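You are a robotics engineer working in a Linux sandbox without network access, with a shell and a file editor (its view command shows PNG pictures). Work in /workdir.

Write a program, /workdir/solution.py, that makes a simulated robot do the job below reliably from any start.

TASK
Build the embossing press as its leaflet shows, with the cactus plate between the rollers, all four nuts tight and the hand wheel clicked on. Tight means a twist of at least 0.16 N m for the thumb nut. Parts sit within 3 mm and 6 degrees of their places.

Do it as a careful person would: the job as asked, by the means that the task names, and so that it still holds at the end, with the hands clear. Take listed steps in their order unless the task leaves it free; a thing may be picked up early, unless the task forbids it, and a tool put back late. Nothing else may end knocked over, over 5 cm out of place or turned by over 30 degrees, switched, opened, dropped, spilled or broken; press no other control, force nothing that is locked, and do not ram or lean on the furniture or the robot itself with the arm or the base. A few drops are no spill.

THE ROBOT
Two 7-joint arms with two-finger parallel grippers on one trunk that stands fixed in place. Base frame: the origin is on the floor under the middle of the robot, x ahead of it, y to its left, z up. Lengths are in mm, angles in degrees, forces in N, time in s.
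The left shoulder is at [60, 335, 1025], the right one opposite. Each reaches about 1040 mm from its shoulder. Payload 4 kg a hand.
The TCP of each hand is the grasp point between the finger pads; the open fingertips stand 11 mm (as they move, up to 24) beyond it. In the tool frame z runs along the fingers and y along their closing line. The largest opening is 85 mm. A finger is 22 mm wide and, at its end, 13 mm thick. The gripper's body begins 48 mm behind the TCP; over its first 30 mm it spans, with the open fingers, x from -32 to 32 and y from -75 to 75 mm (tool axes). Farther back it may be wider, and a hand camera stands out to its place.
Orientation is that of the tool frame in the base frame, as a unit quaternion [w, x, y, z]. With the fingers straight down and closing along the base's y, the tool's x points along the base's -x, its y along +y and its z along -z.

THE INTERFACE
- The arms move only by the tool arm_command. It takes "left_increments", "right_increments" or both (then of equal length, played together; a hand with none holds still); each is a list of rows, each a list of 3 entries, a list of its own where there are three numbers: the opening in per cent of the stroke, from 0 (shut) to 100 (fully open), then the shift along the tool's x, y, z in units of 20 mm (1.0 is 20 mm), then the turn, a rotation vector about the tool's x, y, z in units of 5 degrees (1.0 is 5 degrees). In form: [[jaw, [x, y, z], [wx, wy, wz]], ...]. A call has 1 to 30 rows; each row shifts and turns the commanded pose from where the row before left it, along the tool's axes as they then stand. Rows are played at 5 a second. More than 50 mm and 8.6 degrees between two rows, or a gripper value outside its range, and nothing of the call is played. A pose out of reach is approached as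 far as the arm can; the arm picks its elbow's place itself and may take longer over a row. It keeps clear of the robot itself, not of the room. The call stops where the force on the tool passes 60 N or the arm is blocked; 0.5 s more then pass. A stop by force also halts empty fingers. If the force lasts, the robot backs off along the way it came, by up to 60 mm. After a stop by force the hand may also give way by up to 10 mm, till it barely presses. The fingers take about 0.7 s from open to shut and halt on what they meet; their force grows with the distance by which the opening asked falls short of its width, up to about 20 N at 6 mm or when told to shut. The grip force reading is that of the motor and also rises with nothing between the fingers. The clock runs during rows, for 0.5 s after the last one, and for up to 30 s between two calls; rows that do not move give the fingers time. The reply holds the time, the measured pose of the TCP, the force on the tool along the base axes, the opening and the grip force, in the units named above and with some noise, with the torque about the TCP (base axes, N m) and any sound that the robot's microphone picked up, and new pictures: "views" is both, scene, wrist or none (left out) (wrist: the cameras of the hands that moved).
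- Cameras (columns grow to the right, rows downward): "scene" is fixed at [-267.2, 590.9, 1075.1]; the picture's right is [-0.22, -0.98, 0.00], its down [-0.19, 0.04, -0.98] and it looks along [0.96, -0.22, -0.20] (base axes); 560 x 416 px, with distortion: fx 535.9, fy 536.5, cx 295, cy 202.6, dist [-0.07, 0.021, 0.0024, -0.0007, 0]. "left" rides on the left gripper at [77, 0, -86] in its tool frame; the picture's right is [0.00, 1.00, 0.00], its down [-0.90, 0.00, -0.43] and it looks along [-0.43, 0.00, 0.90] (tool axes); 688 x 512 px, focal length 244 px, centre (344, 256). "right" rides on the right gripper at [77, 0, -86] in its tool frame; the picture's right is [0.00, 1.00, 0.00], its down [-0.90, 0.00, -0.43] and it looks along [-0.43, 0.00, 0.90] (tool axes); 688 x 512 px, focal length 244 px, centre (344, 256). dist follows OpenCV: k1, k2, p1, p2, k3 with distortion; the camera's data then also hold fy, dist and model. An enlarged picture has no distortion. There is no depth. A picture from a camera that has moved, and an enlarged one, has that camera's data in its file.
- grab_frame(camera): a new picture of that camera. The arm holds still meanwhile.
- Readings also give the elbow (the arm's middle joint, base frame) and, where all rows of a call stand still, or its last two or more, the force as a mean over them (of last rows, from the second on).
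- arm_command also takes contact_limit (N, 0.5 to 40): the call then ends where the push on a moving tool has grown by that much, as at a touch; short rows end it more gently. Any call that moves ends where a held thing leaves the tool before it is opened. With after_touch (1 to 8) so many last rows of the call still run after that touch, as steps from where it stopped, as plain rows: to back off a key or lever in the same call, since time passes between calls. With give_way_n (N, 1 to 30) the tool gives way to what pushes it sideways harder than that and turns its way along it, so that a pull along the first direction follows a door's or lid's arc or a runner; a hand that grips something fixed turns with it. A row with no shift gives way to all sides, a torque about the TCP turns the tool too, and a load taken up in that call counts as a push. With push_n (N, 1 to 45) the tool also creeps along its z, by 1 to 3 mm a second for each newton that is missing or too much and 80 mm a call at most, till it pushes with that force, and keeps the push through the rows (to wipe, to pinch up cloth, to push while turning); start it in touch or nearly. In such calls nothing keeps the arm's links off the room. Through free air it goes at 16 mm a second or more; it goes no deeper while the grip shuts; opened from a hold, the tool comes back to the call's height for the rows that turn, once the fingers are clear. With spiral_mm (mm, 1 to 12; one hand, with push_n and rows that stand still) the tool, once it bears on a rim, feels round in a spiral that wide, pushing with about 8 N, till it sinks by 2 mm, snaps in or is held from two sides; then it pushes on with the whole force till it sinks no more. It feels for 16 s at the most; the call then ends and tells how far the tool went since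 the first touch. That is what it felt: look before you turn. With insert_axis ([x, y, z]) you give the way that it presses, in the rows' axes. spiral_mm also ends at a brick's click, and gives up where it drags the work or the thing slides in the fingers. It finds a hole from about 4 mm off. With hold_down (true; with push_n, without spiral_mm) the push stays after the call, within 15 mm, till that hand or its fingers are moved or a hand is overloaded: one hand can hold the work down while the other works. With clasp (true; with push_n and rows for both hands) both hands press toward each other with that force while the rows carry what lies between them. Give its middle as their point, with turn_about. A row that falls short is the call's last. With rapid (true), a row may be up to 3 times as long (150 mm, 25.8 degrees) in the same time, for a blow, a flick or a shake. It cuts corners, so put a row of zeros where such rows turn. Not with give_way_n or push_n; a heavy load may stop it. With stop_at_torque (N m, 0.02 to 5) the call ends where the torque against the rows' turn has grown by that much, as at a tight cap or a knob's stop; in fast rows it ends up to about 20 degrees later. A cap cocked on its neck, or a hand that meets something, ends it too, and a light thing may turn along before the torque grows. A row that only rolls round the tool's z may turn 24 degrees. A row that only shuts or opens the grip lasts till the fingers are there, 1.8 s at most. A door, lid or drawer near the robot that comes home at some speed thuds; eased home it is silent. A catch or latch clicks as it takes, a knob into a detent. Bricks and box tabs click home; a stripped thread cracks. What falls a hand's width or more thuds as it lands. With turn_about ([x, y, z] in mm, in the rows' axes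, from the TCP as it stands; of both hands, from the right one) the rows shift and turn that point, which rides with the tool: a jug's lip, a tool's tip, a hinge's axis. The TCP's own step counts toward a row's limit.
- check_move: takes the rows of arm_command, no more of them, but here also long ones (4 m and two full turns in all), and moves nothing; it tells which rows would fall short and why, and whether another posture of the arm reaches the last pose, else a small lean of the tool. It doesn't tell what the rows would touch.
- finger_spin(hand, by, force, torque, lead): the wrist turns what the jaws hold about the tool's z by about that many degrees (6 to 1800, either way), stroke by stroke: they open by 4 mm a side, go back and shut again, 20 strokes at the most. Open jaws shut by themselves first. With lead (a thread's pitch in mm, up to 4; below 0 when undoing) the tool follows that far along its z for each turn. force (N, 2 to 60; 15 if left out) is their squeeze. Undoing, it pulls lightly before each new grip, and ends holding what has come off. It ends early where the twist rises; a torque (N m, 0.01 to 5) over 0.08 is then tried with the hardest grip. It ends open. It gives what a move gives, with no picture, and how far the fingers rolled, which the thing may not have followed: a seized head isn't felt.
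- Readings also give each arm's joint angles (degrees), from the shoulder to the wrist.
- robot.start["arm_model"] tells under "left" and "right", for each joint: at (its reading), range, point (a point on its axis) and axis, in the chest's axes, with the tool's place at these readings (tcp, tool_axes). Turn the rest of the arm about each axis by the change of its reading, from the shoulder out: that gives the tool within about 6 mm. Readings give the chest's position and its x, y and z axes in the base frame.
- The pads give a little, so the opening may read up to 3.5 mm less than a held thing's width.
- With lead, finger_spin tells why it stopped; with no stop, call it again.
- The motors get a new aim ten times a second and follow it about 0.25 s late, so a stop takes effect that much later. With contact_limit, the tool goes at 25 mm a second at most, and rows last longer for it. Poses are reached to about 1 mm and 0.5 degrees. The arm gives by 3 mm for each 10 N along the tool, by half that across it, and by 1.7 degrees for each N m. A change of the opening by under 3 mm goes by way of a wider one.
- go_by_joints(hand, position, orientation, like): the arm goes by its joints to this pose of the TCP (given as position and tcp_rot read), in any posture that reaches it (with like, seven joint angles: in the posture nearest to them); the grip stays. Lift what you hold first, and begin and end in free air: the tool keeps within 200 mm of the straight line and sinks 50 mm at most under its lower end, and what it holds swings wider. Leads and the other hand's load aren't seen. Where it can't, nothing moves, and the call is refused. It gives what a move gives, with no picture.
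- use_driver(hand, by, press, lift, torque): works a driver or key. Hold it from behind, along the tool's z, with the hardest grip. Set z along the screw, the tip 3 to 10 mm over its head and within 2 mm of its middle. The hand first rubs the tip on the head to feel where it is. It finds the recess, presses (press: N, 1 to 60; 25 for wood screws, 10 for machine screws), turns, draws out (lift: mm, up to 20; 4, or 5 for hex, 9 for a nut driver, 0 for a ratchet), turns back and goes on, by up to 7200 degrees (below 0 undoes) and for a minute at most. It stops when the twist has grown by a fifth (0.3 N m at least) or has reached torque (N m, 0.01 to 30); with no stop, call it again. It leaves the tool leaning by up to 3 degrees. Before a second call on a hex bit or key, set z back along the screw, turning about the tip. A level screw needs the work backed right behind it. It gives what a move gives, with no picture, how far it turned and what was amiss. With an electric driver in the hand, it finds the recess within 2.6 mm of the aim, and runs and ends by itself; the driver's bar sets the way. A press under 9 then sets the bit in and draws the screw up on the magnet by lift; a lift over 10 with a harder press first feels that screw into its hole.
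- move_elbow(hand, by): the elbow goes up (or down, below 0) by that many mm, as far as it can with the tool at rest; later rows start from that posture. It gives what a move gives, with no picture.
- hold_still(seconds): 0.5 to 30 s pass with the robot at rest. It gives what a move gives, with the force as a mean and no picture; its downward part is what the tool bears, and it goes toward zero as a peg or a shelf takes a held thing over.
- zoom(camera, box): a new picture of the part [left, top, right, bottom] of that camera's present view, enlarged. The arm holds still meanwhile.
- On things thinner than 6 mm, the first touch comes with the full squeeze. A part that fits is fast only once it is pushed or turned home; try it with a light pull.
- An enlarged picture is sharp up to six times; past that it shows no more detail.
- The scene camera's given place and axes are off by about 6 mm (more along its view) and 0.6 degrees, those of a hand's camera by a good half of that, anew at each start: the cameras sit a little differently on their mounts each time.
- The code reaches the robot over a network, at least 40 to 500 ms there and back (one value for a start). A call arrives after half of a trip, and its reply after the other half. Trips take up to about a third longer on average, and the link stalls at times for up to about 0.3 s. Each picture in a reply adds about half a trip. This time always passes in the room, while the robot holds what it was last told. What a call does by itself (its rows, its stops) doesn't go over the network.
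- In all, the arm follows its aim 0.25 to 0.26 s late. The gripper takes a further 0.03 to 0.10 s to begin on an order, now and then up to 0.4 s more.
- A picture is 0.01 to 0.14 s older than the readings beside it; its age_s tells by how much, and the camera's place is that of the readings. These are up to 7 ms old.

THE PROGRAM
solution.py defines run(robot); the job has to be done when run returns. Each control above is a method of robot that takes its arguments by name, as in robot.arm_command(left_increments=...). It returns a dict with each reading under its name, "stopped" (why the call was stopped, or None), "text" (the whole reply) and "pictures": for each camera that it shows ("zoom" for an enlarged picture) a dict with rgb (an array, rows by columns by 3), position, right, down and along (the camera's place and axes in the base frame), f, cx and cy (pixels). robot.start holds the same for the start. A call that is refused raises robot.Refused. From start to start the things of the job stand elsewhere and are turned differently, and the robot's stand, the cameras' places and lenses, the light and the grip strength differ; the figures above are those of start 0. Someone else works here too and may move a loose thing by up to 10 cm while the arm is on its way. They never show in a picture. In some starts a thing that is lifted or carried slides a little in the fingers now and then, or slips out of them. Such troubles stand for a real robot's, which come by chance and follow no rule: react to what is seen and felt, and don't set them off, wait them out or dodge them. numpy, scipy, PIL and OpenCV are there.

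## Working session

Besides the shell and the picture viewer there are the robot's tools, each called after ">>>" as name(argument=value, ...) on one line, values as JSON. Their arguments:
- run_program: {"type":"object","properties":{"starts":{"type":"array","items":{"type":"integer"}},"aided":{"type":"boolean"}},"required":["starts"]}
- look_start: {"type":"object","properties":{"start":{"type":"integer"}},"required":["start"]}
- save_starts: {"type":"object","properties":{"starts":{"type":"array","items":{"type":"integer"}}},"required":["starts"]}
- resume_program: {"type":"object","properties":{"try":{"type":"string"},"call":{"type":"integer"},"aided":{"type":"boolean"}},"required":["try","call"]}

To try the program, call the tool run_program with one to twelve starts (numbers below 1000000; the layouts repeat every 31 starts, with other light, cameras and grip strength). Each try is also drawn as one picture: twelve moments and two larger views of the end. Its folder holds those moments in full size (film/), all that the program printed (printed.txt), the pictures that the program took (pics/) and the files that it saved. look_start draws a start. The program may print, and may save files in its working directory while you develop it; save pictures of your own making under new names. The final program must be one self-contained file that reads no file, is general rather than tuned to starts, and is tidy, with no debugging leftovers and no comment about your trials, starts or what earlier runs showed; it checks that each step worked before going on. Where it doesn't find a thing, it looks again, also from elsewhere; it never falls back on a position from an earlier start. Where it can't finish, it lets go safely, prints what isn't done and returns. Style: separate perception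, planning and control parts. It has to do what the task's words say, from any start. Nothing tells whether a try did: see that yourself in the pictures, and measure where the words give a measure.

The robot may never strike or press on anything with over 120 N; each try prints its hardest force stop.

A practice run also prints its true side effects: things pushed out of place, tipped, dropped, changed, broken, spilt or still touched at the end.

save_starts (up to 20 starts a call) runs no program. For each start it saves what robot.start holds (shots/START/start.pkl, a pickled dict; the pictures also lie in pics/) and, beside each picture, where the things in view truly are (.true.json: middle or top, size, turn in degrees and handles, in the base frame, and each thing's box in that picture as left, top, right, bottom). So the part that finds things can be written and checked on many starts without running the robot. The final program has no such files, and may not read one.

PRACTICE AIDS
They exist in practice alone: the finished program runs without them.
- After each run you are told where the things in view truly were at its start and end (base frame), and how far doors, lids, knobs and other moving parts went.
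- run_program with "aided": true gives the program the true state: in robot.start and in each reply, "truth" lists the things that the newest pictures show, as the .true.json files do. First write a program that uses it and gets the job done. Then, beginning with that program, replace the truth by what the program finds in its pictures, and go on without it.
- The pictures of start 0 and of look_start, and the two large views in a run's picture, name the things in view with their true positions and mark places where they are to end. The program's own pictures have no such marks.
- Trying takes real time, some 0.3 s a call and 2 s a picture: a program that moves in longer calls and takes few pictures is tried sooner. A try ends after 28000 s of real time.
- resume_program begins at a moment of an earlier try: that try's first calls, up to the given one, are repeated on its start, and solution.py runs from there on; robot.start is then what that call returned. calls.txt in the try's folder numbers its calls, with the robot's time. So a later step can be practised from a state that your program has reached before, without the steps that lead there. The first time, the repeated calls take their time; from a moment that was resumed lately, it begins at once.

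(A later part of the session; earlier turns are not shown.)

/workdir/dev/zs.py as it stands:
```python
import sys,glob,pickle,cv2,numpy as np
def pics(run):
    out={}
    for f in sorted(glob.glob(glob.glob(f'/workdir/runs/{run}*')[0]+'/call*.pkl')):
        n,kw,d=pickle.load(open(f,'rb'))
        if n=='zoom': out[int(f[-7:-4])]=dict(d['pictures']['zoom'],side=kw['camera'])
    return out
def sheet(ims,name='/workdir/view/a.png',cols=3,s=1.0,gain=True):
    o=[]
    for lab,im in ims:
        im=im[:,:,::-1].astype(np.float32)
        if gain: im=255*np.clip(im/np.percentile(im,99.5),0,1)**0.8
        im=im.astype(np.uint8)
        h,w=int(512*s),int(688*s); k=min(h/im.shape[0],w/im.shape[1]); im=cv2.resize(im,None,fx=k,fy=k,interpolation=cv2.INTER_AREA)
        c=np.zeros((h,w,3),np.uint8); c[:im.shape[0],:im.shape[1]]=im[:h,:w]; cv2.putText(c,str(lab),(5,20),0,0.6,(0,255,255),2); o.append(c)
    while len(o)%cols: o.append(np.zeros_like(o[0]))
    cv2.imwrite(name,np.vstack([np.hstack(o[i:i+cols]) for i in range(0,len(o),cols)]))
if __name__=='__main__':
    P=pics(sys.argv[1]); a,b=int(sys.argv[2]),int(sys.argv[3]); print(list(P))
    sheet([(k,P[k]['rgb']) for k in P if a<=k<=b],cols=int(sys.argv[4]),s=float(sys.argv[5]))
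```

View /workdir/start0/pics/000_scene.png

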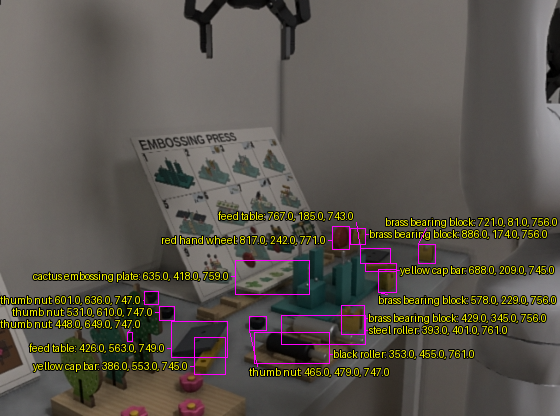

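View /workdir/start0/pics/000_left.png

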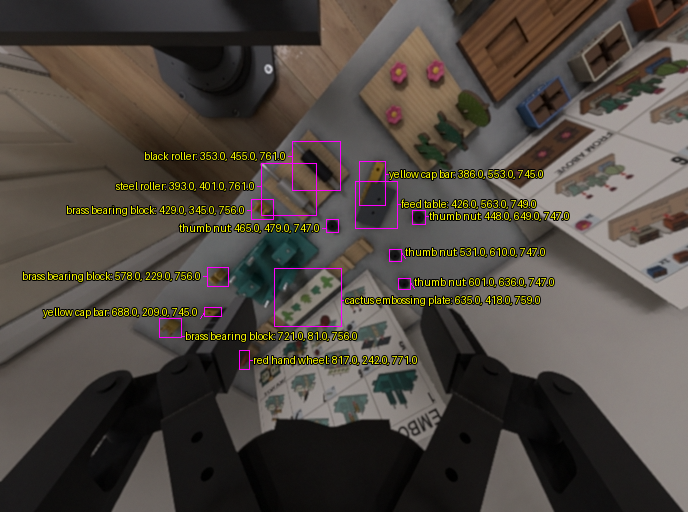

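```bash
cd /workdir; cat dev/sheet.py; python3 - <<'E'
import pickle,cv2,numpy as np,sys
sys.path.insert(0,'dev')
from zs import sheet
ims=[]
for s in [1,3,5,7,8,12,13,17,19,24,28,30]:
    d=pickle.load(open(f'shots/{s}/start.pkl','rb'))
    side='right' if s in (1,2,7,17,20,26,28,29,30,5,8,13) else 'left'
    ims.append((f'{s} {side}',d['pictures'][side]['rgb']))
sheet(ims,cols=4,s=0.7,gain=False)
for s in range(31):
    d=pickle.load(open(f'shots/{s}/start.pkl','rb'))
    print(s,d['left_position'],d['right_position'],d['pictures']['scene']['position'])
print(d.keys(), d['pictures']['left'].keys(), d['pictures']['scene'].keys())
E
```

```text
import cv2,numpy as np,sys,glob
def sheet(files,name,cols=3,scale=1.0,rot=False,label=True):
    ims=[]
    for f in files:
        im=cv2.imread(f)
        if rot: im=im[::-1,::-1].copy()
        h,w=int(512*scale),int(688*scale)
        k=min(h/im.shape[0],w/im.shape[1]); im=cv2.resize(im,None,fx=k,fy=k,interpolation=cv2.INTER_AREA if k<1 else cv2.INTER_CUBIC)
        c=np.zeros((h,w,3),np.uint8); c[:im.shape[0],:im.shape[1]]=im[:h,:w]
        if label: cv2.putText(c,f.split('/')[-1][:-4],(5,h-8),0,0.55,(0,255,255),1)
        ims.append(c)
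    while len(ims)%cols: ims.append(np.zeros_like(ims[0]))
    cv2.imwrite(name,np.vstack([np.hstack(ims[i:i+cols]) for i in range(0,len(ims),cols)]))
if __name__=='__main__':
    import argparse
    a=argparse.ArgumentParser(); a.add_argument('files',nargs='+'); a.add_argument('-o',default='view/a.png'); a.add_argument('-c',type=int,default=3); a.add_argument('-s',type=float,default=1); a.add_argument('-r',action='store_true')
    a=a.parse_args(); sheet(a.files,a.o,a.c,a.s,a.r)
0 [389.7, 499.8, 1129.1] [372.5, 49.5, 1046.9] [-267.2  590.9 1075.1]
1 [575.0, 69.2, 1031.4] [327.2, -323.1, 1055.7] [ 239.1  729.4 1281.2]
2 [543.2, 17.7, 1066.9] [499.3, -379.6, 1057.5] [ 294.7  737.8 1148.7]
3 [418.4, 346.1, 1110.1] [373.3, -46.7, 1123.8] [-637.3  773.6 1307.9]
4 [311.8, 445.2, 1107.5] [374.2, 41.6, 998.7] [-355.3  741.8 1201. ]
5 [540.6, -57.8, 1063.8] [426.0, -461.6, 1103.0] [ 599.5  389.9 1166.3]
6 [404.3, 478.9, 1113.2] [369.7, 71.2, 1063.1] [-354.4  782.2 1228.6]
7 [451.2, 87.0, 1102.3] [448.8, -438.9, 1047.8] [  73.7  564.2 1318. ]
8 [375.4, -29.7, 998.8] [170.3, -662.0, 1079.9] [ 623.2  835.3 1148.3]
9 [355.4, 500.6, 1104.3] [375.2, 14.0, 1094.7] [-461.7  610.1 1099.4]
10 [411.8, 471.9, 1103.6] [375.9, 26.7, 1025.7] [-638.3  925.3 1277.3]
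11 [395.4, 487.4, 1123.9] [373.0, 50.8, 1046.5] [-273.7  725.3 1311.1]
12 [457.0, 600.0, 1023.6] [370.5, 65.6, 998.8] [-283.4  694.6 1327.6]
13 [543.0, -6.8, 1099.5] [477.9, -597.8, 1060.4] [ 415.1  806.6 1236.1]
14 [429.5, 459.1, 1129.2] [375.5, 4.8, 1063.4] [-588.   892.2 1419.6]
15 [506.2, 548.9, 1058.1] [376.1, 8.8, 1079.4] [-328.6  649.1 1228.5]
16 [345.6, 525.7, 1046.6] [375.6, 7.6, 1097.3] [-432.   526.7 1082.4]
17 [478.1, 555.4, 997.5] [335.0, -315.5, 1051.7] [ -27.5  714.2 1215.7]
18 [377.2, 501.0, 1121.4] [373.5, 51.9, 1033.1] [-248.   665.4 1253.4]
19 [298.4, 453.0, 1093.4] [374.5, 31.3, 1096.9] [-359.6  700.1 1196.8]
20 [540.7, 58.8, 1108.3] [388.8, -244.5, 1106.5] [ 172.   682.2 1310.7]
21 [437.2, 562.9, 1077.9] [373.2, 45.1, 1055.2] [-334.   609.6 1247.5]
22 [413.8, 538.1, 1097.5] [374.8, 15.6, 1071.2] [-340.8  570.3 1158.2]
23 [337.2, 478.1, 1071.5] [374.9, 31.5, 998.7] [-325.9  559.1 1272.9]
24 [421.1, 464.0, 1111.7] [369.0, 70.6, 1093.5] [-449.6  605.8 1108.1]
25 [448.8, 603.7, 1043.1] [375.0, 31.5, 1106.4] [-449.1  562.2 1129.7]
26 [543.3, 8.7, 1098.0] [492.6, -388.3, 1038.4] [ 117.2  544.6 1131.8]
27 [379.2, 590.4, 1088.7] [375.2, 9.4, 1041.6] [-295.5  737.3 1319.8]
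28 [451.9, 85.2, 1097.1] [428.8, -332.1, 1118.8] [ 296.6  644.8 1269.9]
29 [539.1, 69.1, 1092.4] [443.6, -314.1, 1053.9] [ 170.7  640.5 1250.5]
30 [573.3, 51.3, 1038.4] [492.3, -388.9, 1044.2] [ 129.5  635.9 1261. ]
dict_keys(['stopped', 'text', 't', 'left_position', 'left_tcp_rot', 'left_force', 'left_torque', 'left_finger_gap', 'left_gripper_force', 'left_joint angles', 'left_elbow', 'right_position', 'right_tcp_rot', 'right_force', 'right_torque', 'right_finger_gap', 'right_gripper_force', 'right_joint angles', 'right_elbow', 'chest position', 'chest axes', 'pictures']) dict_keys(['position', 'right', 'down', 'along', 'f', 'cx', 'cy', 'age_s', 'rgb']) dict_keys(['position', 'right', 'down', 'along', 'f', 'cx', 'cy', 'fy', 'dist', 'model', 'age_s', 'rgb'])
```

View /workdir/view/a.png

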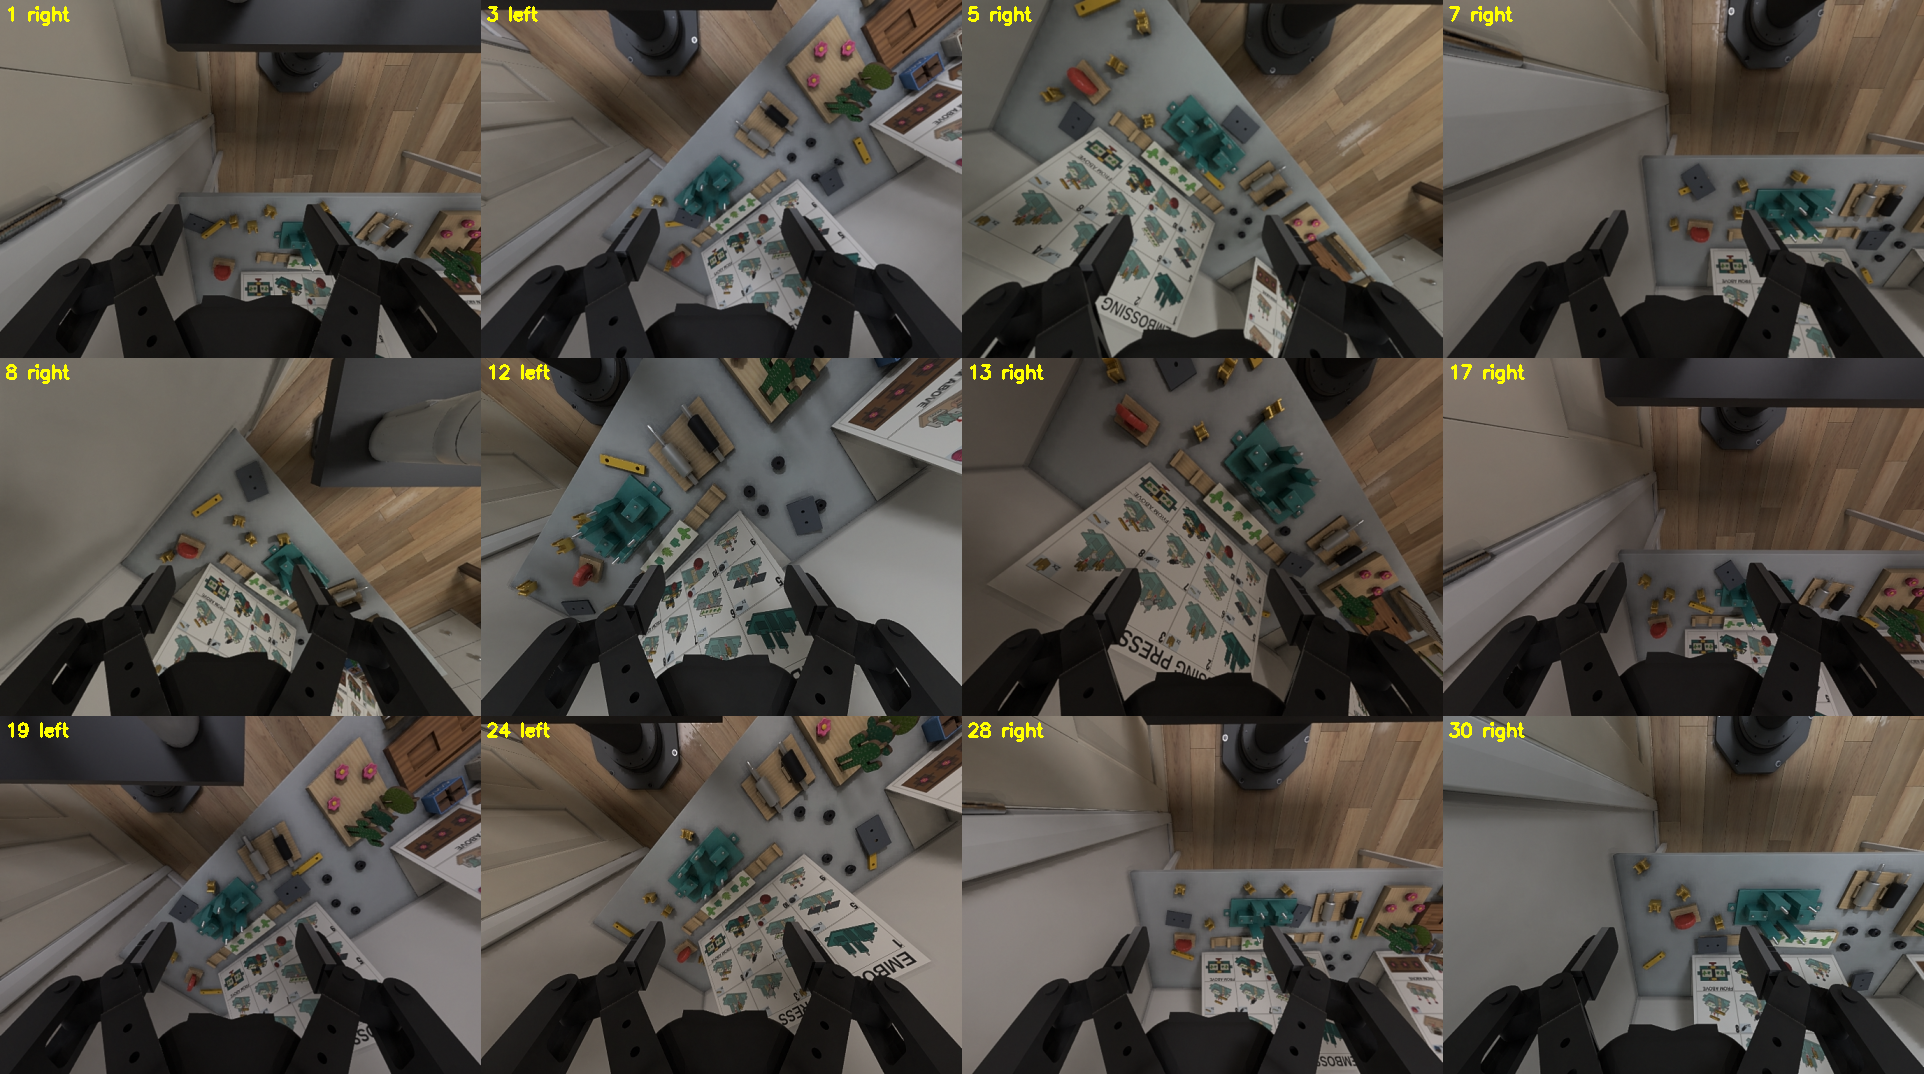

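```bash
cd /workdir; for r in 008 009 010; do echo $r; grep '^==' runs/${r}_start2/log.txt | awk '{print $3,$4,$5,$6,$7}' | uniq -c | head -14; done; sed -n 1,12p runs/009_start2/log.txt | cut -c1-900; sed -n '/^def run/,$p' solution.py; ls dev; cat start0/pics/000_left.json
```

```text
008
      1 arm_command {'left_increments': 30} real 5.5
      1 arm_command {'left_increments': 6} real 2.0
      1 arm_command {'right_increments': 26} real 3.8
      1 arm_command {'right_increments': 4} real 2.1
      1 arm_command {'right_increments': 1} real 1.4
      1 arm_command {'right_increments': 4} real 1.1
      1 zoom {'camera': 'right', 'box': [280,
      1 arm_command {'right_increments': 4} real 1.1
      1 zoom {'camera': 'right', 'box': [280,
      1 arm_command {'right_increments': 4} real 1.4
      1 zoom {'camera': 'right', 'box': [280,
      1 arm_command {'right_increments': 4} real 1.2
      1 zoom {'camera': 'right', 'box': [280,
      1 arm_command {'right_increments': 4} real 1.2
009
      1 arm_command {'left_increments': 30} real 5.1
      1 arm_command {'left_increments': 6} real 2.3
      1 arm_command {'right_increments': 26} real 4.7
      1 arm_command {'right_increments': 4} real 2.5
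      1 arm_command {'right_increments': 4} real 1.8
      3 zoom {'camera': 'right', 'box': [280,
      1 hold_still {'seconds': 0.5} real 1.2
      1 hold_still {'seconds': 0.5} real 1.0
      1 arm_command {'right_increments': 4} real 1.4
      3 zoom {'camera': 'right', 'box': [280,
      1 hold_still {'seconds': 0.5} real 1.2
      1 hold_still {'seconds': 0.5} real 1.0
      1 arm_command {'right_increments': 4} real 1.3
      3 zoom {'camera': 'right', 'box': [280,
010
      1 arm_command {'left_increments': 30} real 3.9
      1 arm_command {'left_increments': 4} real 1.7
      1 arm_command {'right_increments': 23} real 3.2
      1 arm_command {'left_increments': 11} real 2.8
      1 arm_command {'right_increments': 1} real 0.7
      1 arm_command {'right_increments': 4} real 0.9
      1 grab_frame {'camera': 'right'} real 1.4
      1 zoom {'camera': 'left', 'box': [190,
      1 arm_command {'right_increments': 4} real 1.5
      1 grab_frame {'camera': 'right'} real 1.2
      1 zoom {'camera': 'left', 'box': [190,
      1 arm_command {'right_increments': 12} real 2.3
      1 arm_command {'right_increments': 4} real 1.9
      1 grab_frame {'camera': 'right'} real 1.1
== 1 arm_command {'left_increments': 30} real 5.1
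t: 6.7
left_position: [364.4, 336.7, 1094.0]
left_tcp_rot: [0.003, 0.892, 0.451, -0.002]
left_force: [1.1, -0.7, 0.5]
left_torque: [-0.01, 0.02, -0.01]
left_finger_gap: 85.2
left_gripper_force: 0.0
left_joint angles: [16.6, -1.5, 17.9, 99.2, 0.1, 82.3, -52.3]
left_elbow: [52.9, 337.1, 1444.8]
right_position: [499.4, -379.6, 1057.4]
right_tcp_rot: [0.001, 0.0, 1.0, -0.001]
def run(robot):
    robot=Log(robot)
    L=Arm(robot,'left'); A=Arm(robot,'right'); out=open('out.txt','a')
    L.move([450,250,1080],down(90))
    A.move([480,-200,1000],down(0))
    R=down(90,-85)
    L.move([480,100,1010],R)
    Z=lambda j:[[j,[0,0,0],[0,0,0]]]
    for yaw in (0,-90,90):
        A.move([480,-200,1000],down(yaw))
        for j in ((100,30) if yaw!=90 else (70,)):
            A.upd(robot.arm_command(right_increments=Z(j)*4)); A.jaw=j
            robot.grab_frame(camera='right')
            robot.zoom(camera='left',box=[190,40,498,270])
    for j in (0,10,20,30,40,50,60,70,80,90,100):
        d=robot.arm_command(right_increments=Z(j)); print(j,d['right_finger_gap'],d['right_gripper_force'],d['t'],file=out)
base.py
meas.py
sheet.py
zs.py
{"position": [313.1, 499.3, 1213.1], "right": [-0.0001, 1.0, 0.0001], "down": [0.9022, 0.0001, 0.4313], "along": [0.4313, 0.0001, -0.9022], "f": 244.3, "cx": 344.0, "cy": 256.0, "age_s": 0.018}
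```

```bash
mkdir -p /workdir/src; cd /workdir; cat > src/00_geometry.py <<'E'
"""Builds the embossing press of the leaflet with a two-armed robot.

The file has five parts: geometry, the models of the things, perception, planning and control.
Lengths are in mm and angles in degrees. A pose is a 4 x 4 matrix. The press's own axes are
x to the right as seen from its front, y away from the viewer and z up from the bench.
"""
import functools
import itertools
from dataclasses import dataclass, field

import cv2
import numpy as np
from scipy.spatial import ConvexHull
from scipy.spatial.transform import Rotation

# ======================================================================================
# Geometry
# ======================================================================================

X, Y, Z = np.eye(3)
SIGNS = (1, -1)


def unit(vectors):
    return vectors / (np.linalg.norm(vectors, axis=-1, keepdims=True) + 1e-12)


def length(vector):
    return float(np.linalg.norm(vector))


def pose(origin=(0, 0, 0), axes=np.eye(3)):
    matrix = np.eye(4)
    matrix[:3, :3], matrix[:3, 3] = axes, origin
    return matrix


def shift(x=0.0, y=0.0, z=0.0):
    return pose((x, y, z))


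def rotation(vector):
    """The matrix of a rotation vector given in degrees."""
    return cv2.Rodrigues(np.radians(np.asarray(vector, float)))[0]


def rotation_vector(matrix):
    return Rotation.from_matrix(matrix[:3, :3]).as_rotvec(degrees=True)


def turn(axis, degrees):
    return pose(axes=rotation(axis * degrees))


def inverse(matrix):
    return pose(-matrix[:3, 3] @ matrix[:3, :3], matrix[:3, :3].T)


def apply(matrix, points):
    return np.asarray(points, float) @ matrix[:3, :3].T + matrix[:3, 3]


def moved(matrix, offset):
    return pose(matrix[:3, 3] + offset, matrix[:3, :3])


def angle(a, b):
    return float(np.degrees(np.arctan2(length(np.cross(a, b)), a @ b)))


def swing(a, b):
    """The shortest rotation, as a vector in degrees, that takes direction a to direction b."""
    return unit(np.cross(a, b)) * angle(a, b)


def heading(vector):
    return float(np.degrees(np.arctan2(vector[1], vector[0])))


def difference(a, b):
    """How far apart two poses are, in mm and in degrees."""
    return length(a[:3, 3] - b[:3, 3]), length(rotation_vector(a[:3, :3].T @ b[:3, :3]))


class Shape:
    """A rigid thing made of convex pieces, with the edges that a camera sees on it."""

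    def __init__(self, spacing=3.0):
        self.spacing = spacing
        self.pieces, self.faces, self.colours, self.barrels = [], [], [], []
        self.points, self.tangents = np.zeros((0, 3)), np.zeros((0, 3))

    def piece(self, corners, colour):
        corners = np.array(corners, float)
        self.pieces.append(corners)
        self.faces.append(np.unique(ConvexHull(corners).equations.round(5), axis=0))
        self.colours.append(colour)
        return self

    def _edge(self, points, tangents):
        self.points = np.vstack([self.points, points])
        self.tangents = np.vstack([self.tangents, np.broadcast_to(tangents, points.shape)])

    def _along(self, a, b):
        count = max(1, round(length(b - a) / self.spacing) - 1)
        return a + np.linspace(0, 1, count + 2)[1:-1, None] * (b - a)

    def line(self, *corners):
        for a, b in itertools.pairwise(np.array(corners, float)):
            self._edge(self._along(a, b), unit(b - a))
        return self

    def ring(self, centre, axis, radius):
        spokes = self._spokes(axis, max(12, round(6.3 * radius / self.spacing)))
        self._edge(centre + radius * spokes, np.cross(axis, spokes))
        return self

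    @staticmethod
    def _spokes(axis, count):
        angles = np.arange(count) * 2 * np.pi / count
        return np.outer(np.cos(angles), np.roll(axis, 1)) + np.outer(np.sin(angles), np.roll(axis, 2))

    def box(self, xs, ys, zs, colour, edges=True):
        corners = np.array(list(itertools.product(xs, ys, zs)), float)
        for a, b in itertools.combinations(corners, 2):
            if edges and np.count_nonzero(a - b) == 1:
                self.line(a, b)
        return self.piece(corners, colour)

    def cylinder(self, centre, axis, radius, span, colour, rims=(True, True)):
        ends = [np.array(centre, float) + s * axis for s in span]
        for end, rim in zip(ends, rims):
            if rim:
                self.ring(end, axis, radius)
        self.barrels.append((self._along(*ends), axis, radius))
        return self.piece(np.vstack([end + radius * self._spokes(axis, 16) for end in ends]), colour)

    @functools.cached_property
    def corners(self):
        return np.vstack(self.pieces)

    @functools.cached_property
    def cloud(self):
        """Points all over the surface."""
        patches = []
        for corners in self.pieces:
            for a, b, c in corners[ConvexHull(corners).simplices]:
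                count = int(max(length(a - b), length(b - c), length(c - a)) / self.spacing) + 2
                s, t = np.indices((count, count)).reshape(2, -1) / (count - 1)
                patches.append((a + np.outer(s, b - a) + np.outer(t, c - a))[s + t < 1.001])
        points = np.vstack([self.corners, *patches])
        return points[np.unique(np.round(points / self.spacing), axis=0, return_index=True)[1]]

    @functools.cached_property
    def _planes(self):
        most = max(len(faces) for faces in self.faces)
        return np.array([np.resize(faces, (most, 4)) for faces in self.faces])

    def hides(self, points, eye, margin=-0.25):
        """Which points the shape, grown by the margin, hides from the eye."""
        normals, offsets = self._planes[..., :3], self._planes[..., 3:] - margin
        near, far = normals @ points.T + offsets, (normals @ eye)[..., None] + offsets
        crossing = near / (near - far + 1e-9)
        enters = np.where(far < near, crossing, 0).max(1)
        leaves = np.where(far > near, crossing, 1).min(1)
        return (np.maximum(enters, 0) < np.minimum(leaves, 1)).any(0)

    def edges(self, eye):
        """Points and tangents of the edges and outlines that are in view of the eye."""
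        points, tangents = [self.points], [self.tangents]
        for spine, axis, radius in self.barrels:
            out = eye - spine[0] - axis * ((eye - spine[0]) @ axis)
            lean = min(1.0, radius / length(out))
            for sign in SIGNS:
                spoke = lean * unit(out) + sign * np.sqrt(1 - lean ** 2) * np.cross(axis, unit(out))
                points.append(spine + radius * spoke)
                tangents.append(np.broadcast_to(axis, spine.shape))
        points, tangents = np.vstack(points), np.vstack(tangents)
        seen = ~self.hides(points, eye)
        return points[seen], tangents[seen]
E
python3 dev/zs.py 007 0 999 6 0.45
```

```text
[6, 8, 10, 12, 14, 18, 20, 22, 24, 27, 29, 40, 42, 44, 46, 48, 50, 52, 54, 56, 59, 65, 67, 69, 72, 74, 78, 80, 82, 85, 87, 89, 90]
```

View /workdir/view/a.png

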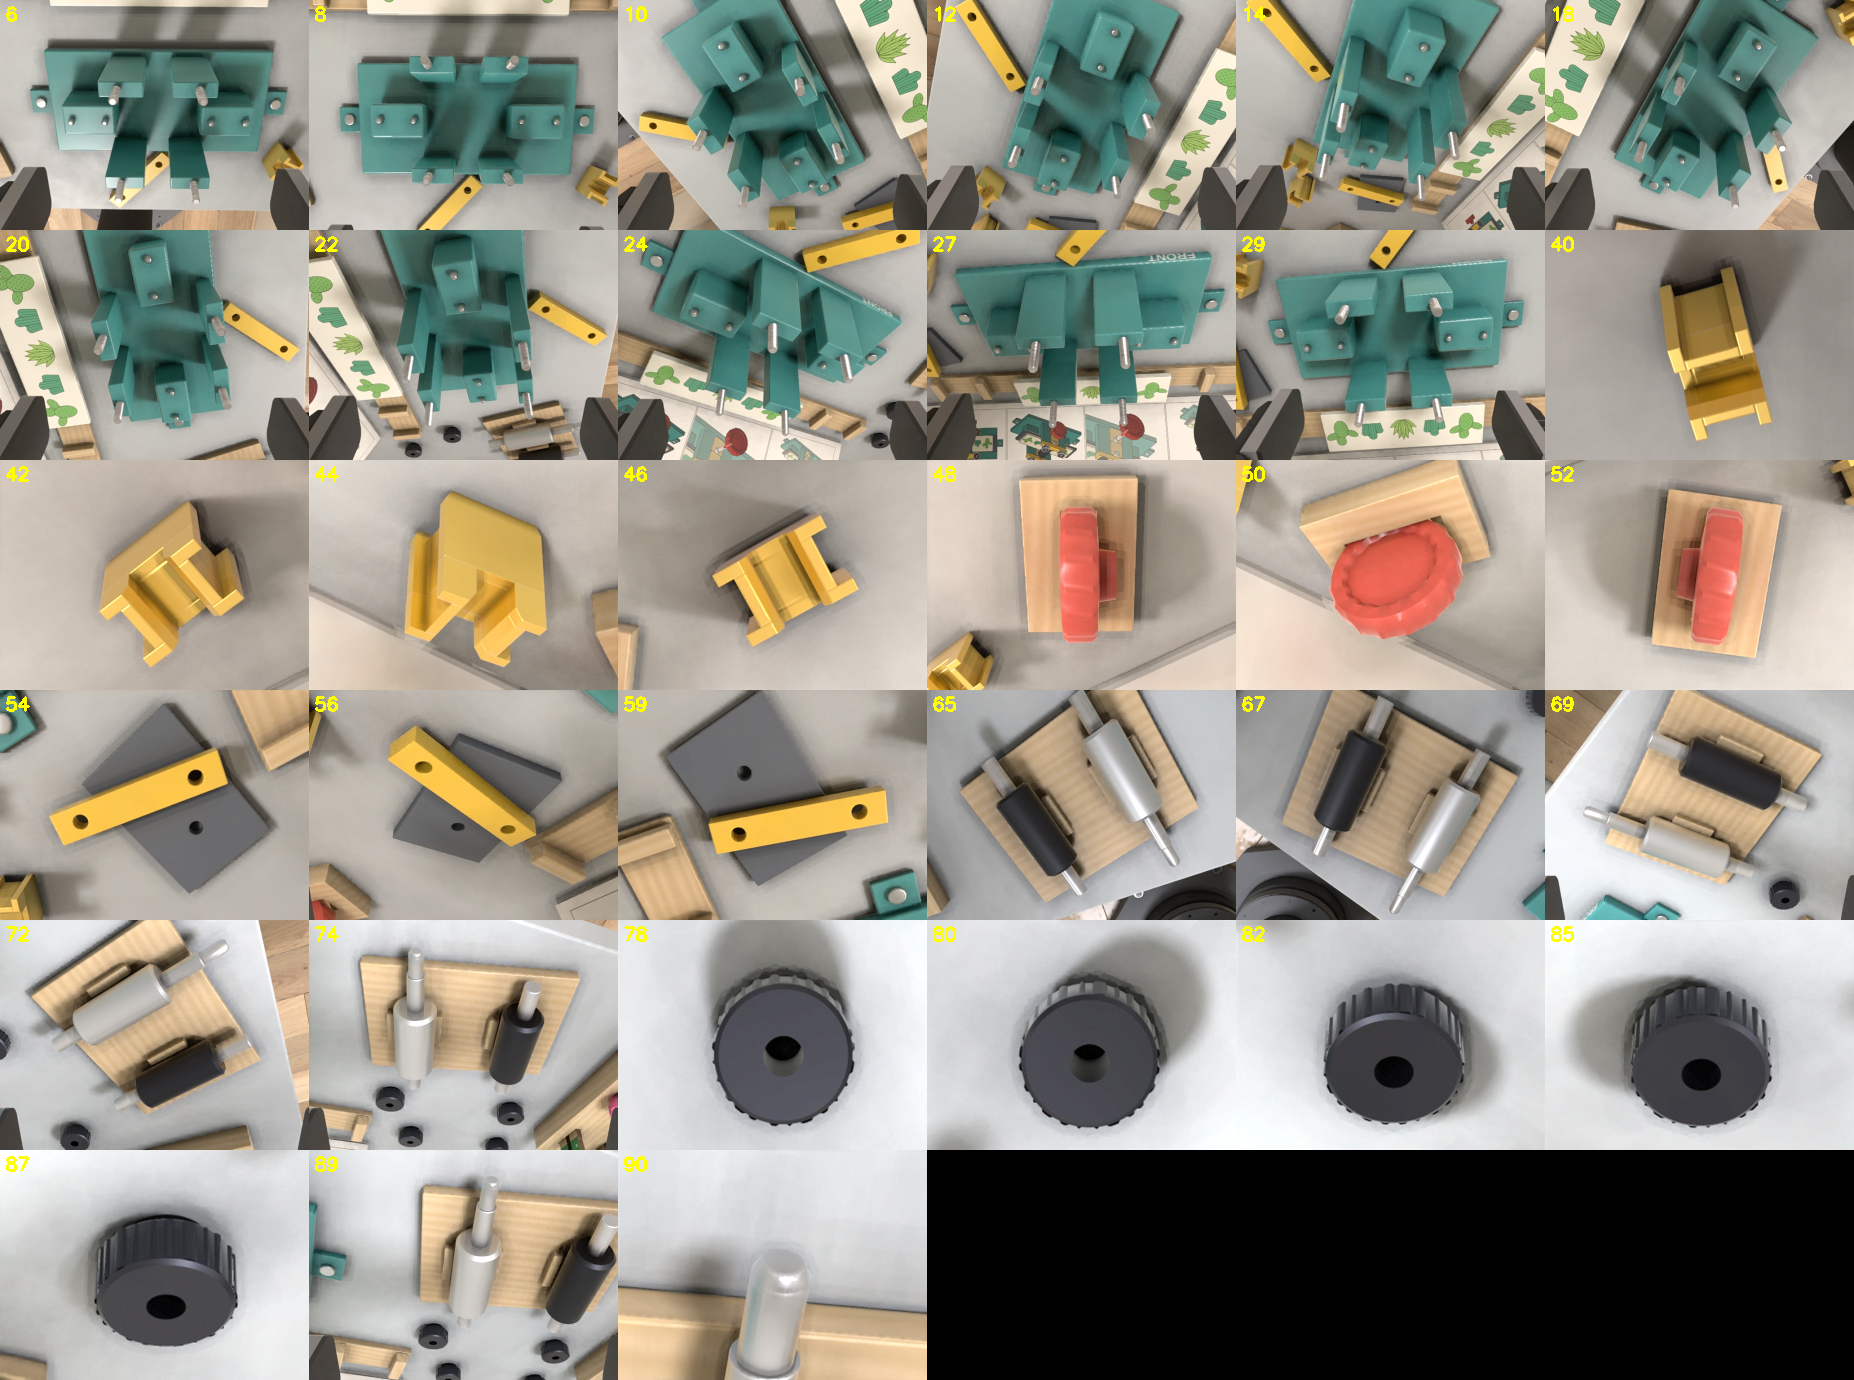

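```bash
cd /workdir; python3 - <<'E'
import sys; sys.path.insert(0,'dev')
from zs import *
P=pics('007'); sheet([(k,P[k]['rgb']) for k in (40,42,44,48,50,87)],cols=3,s=0.9)
E
```

```text
(no output)
```

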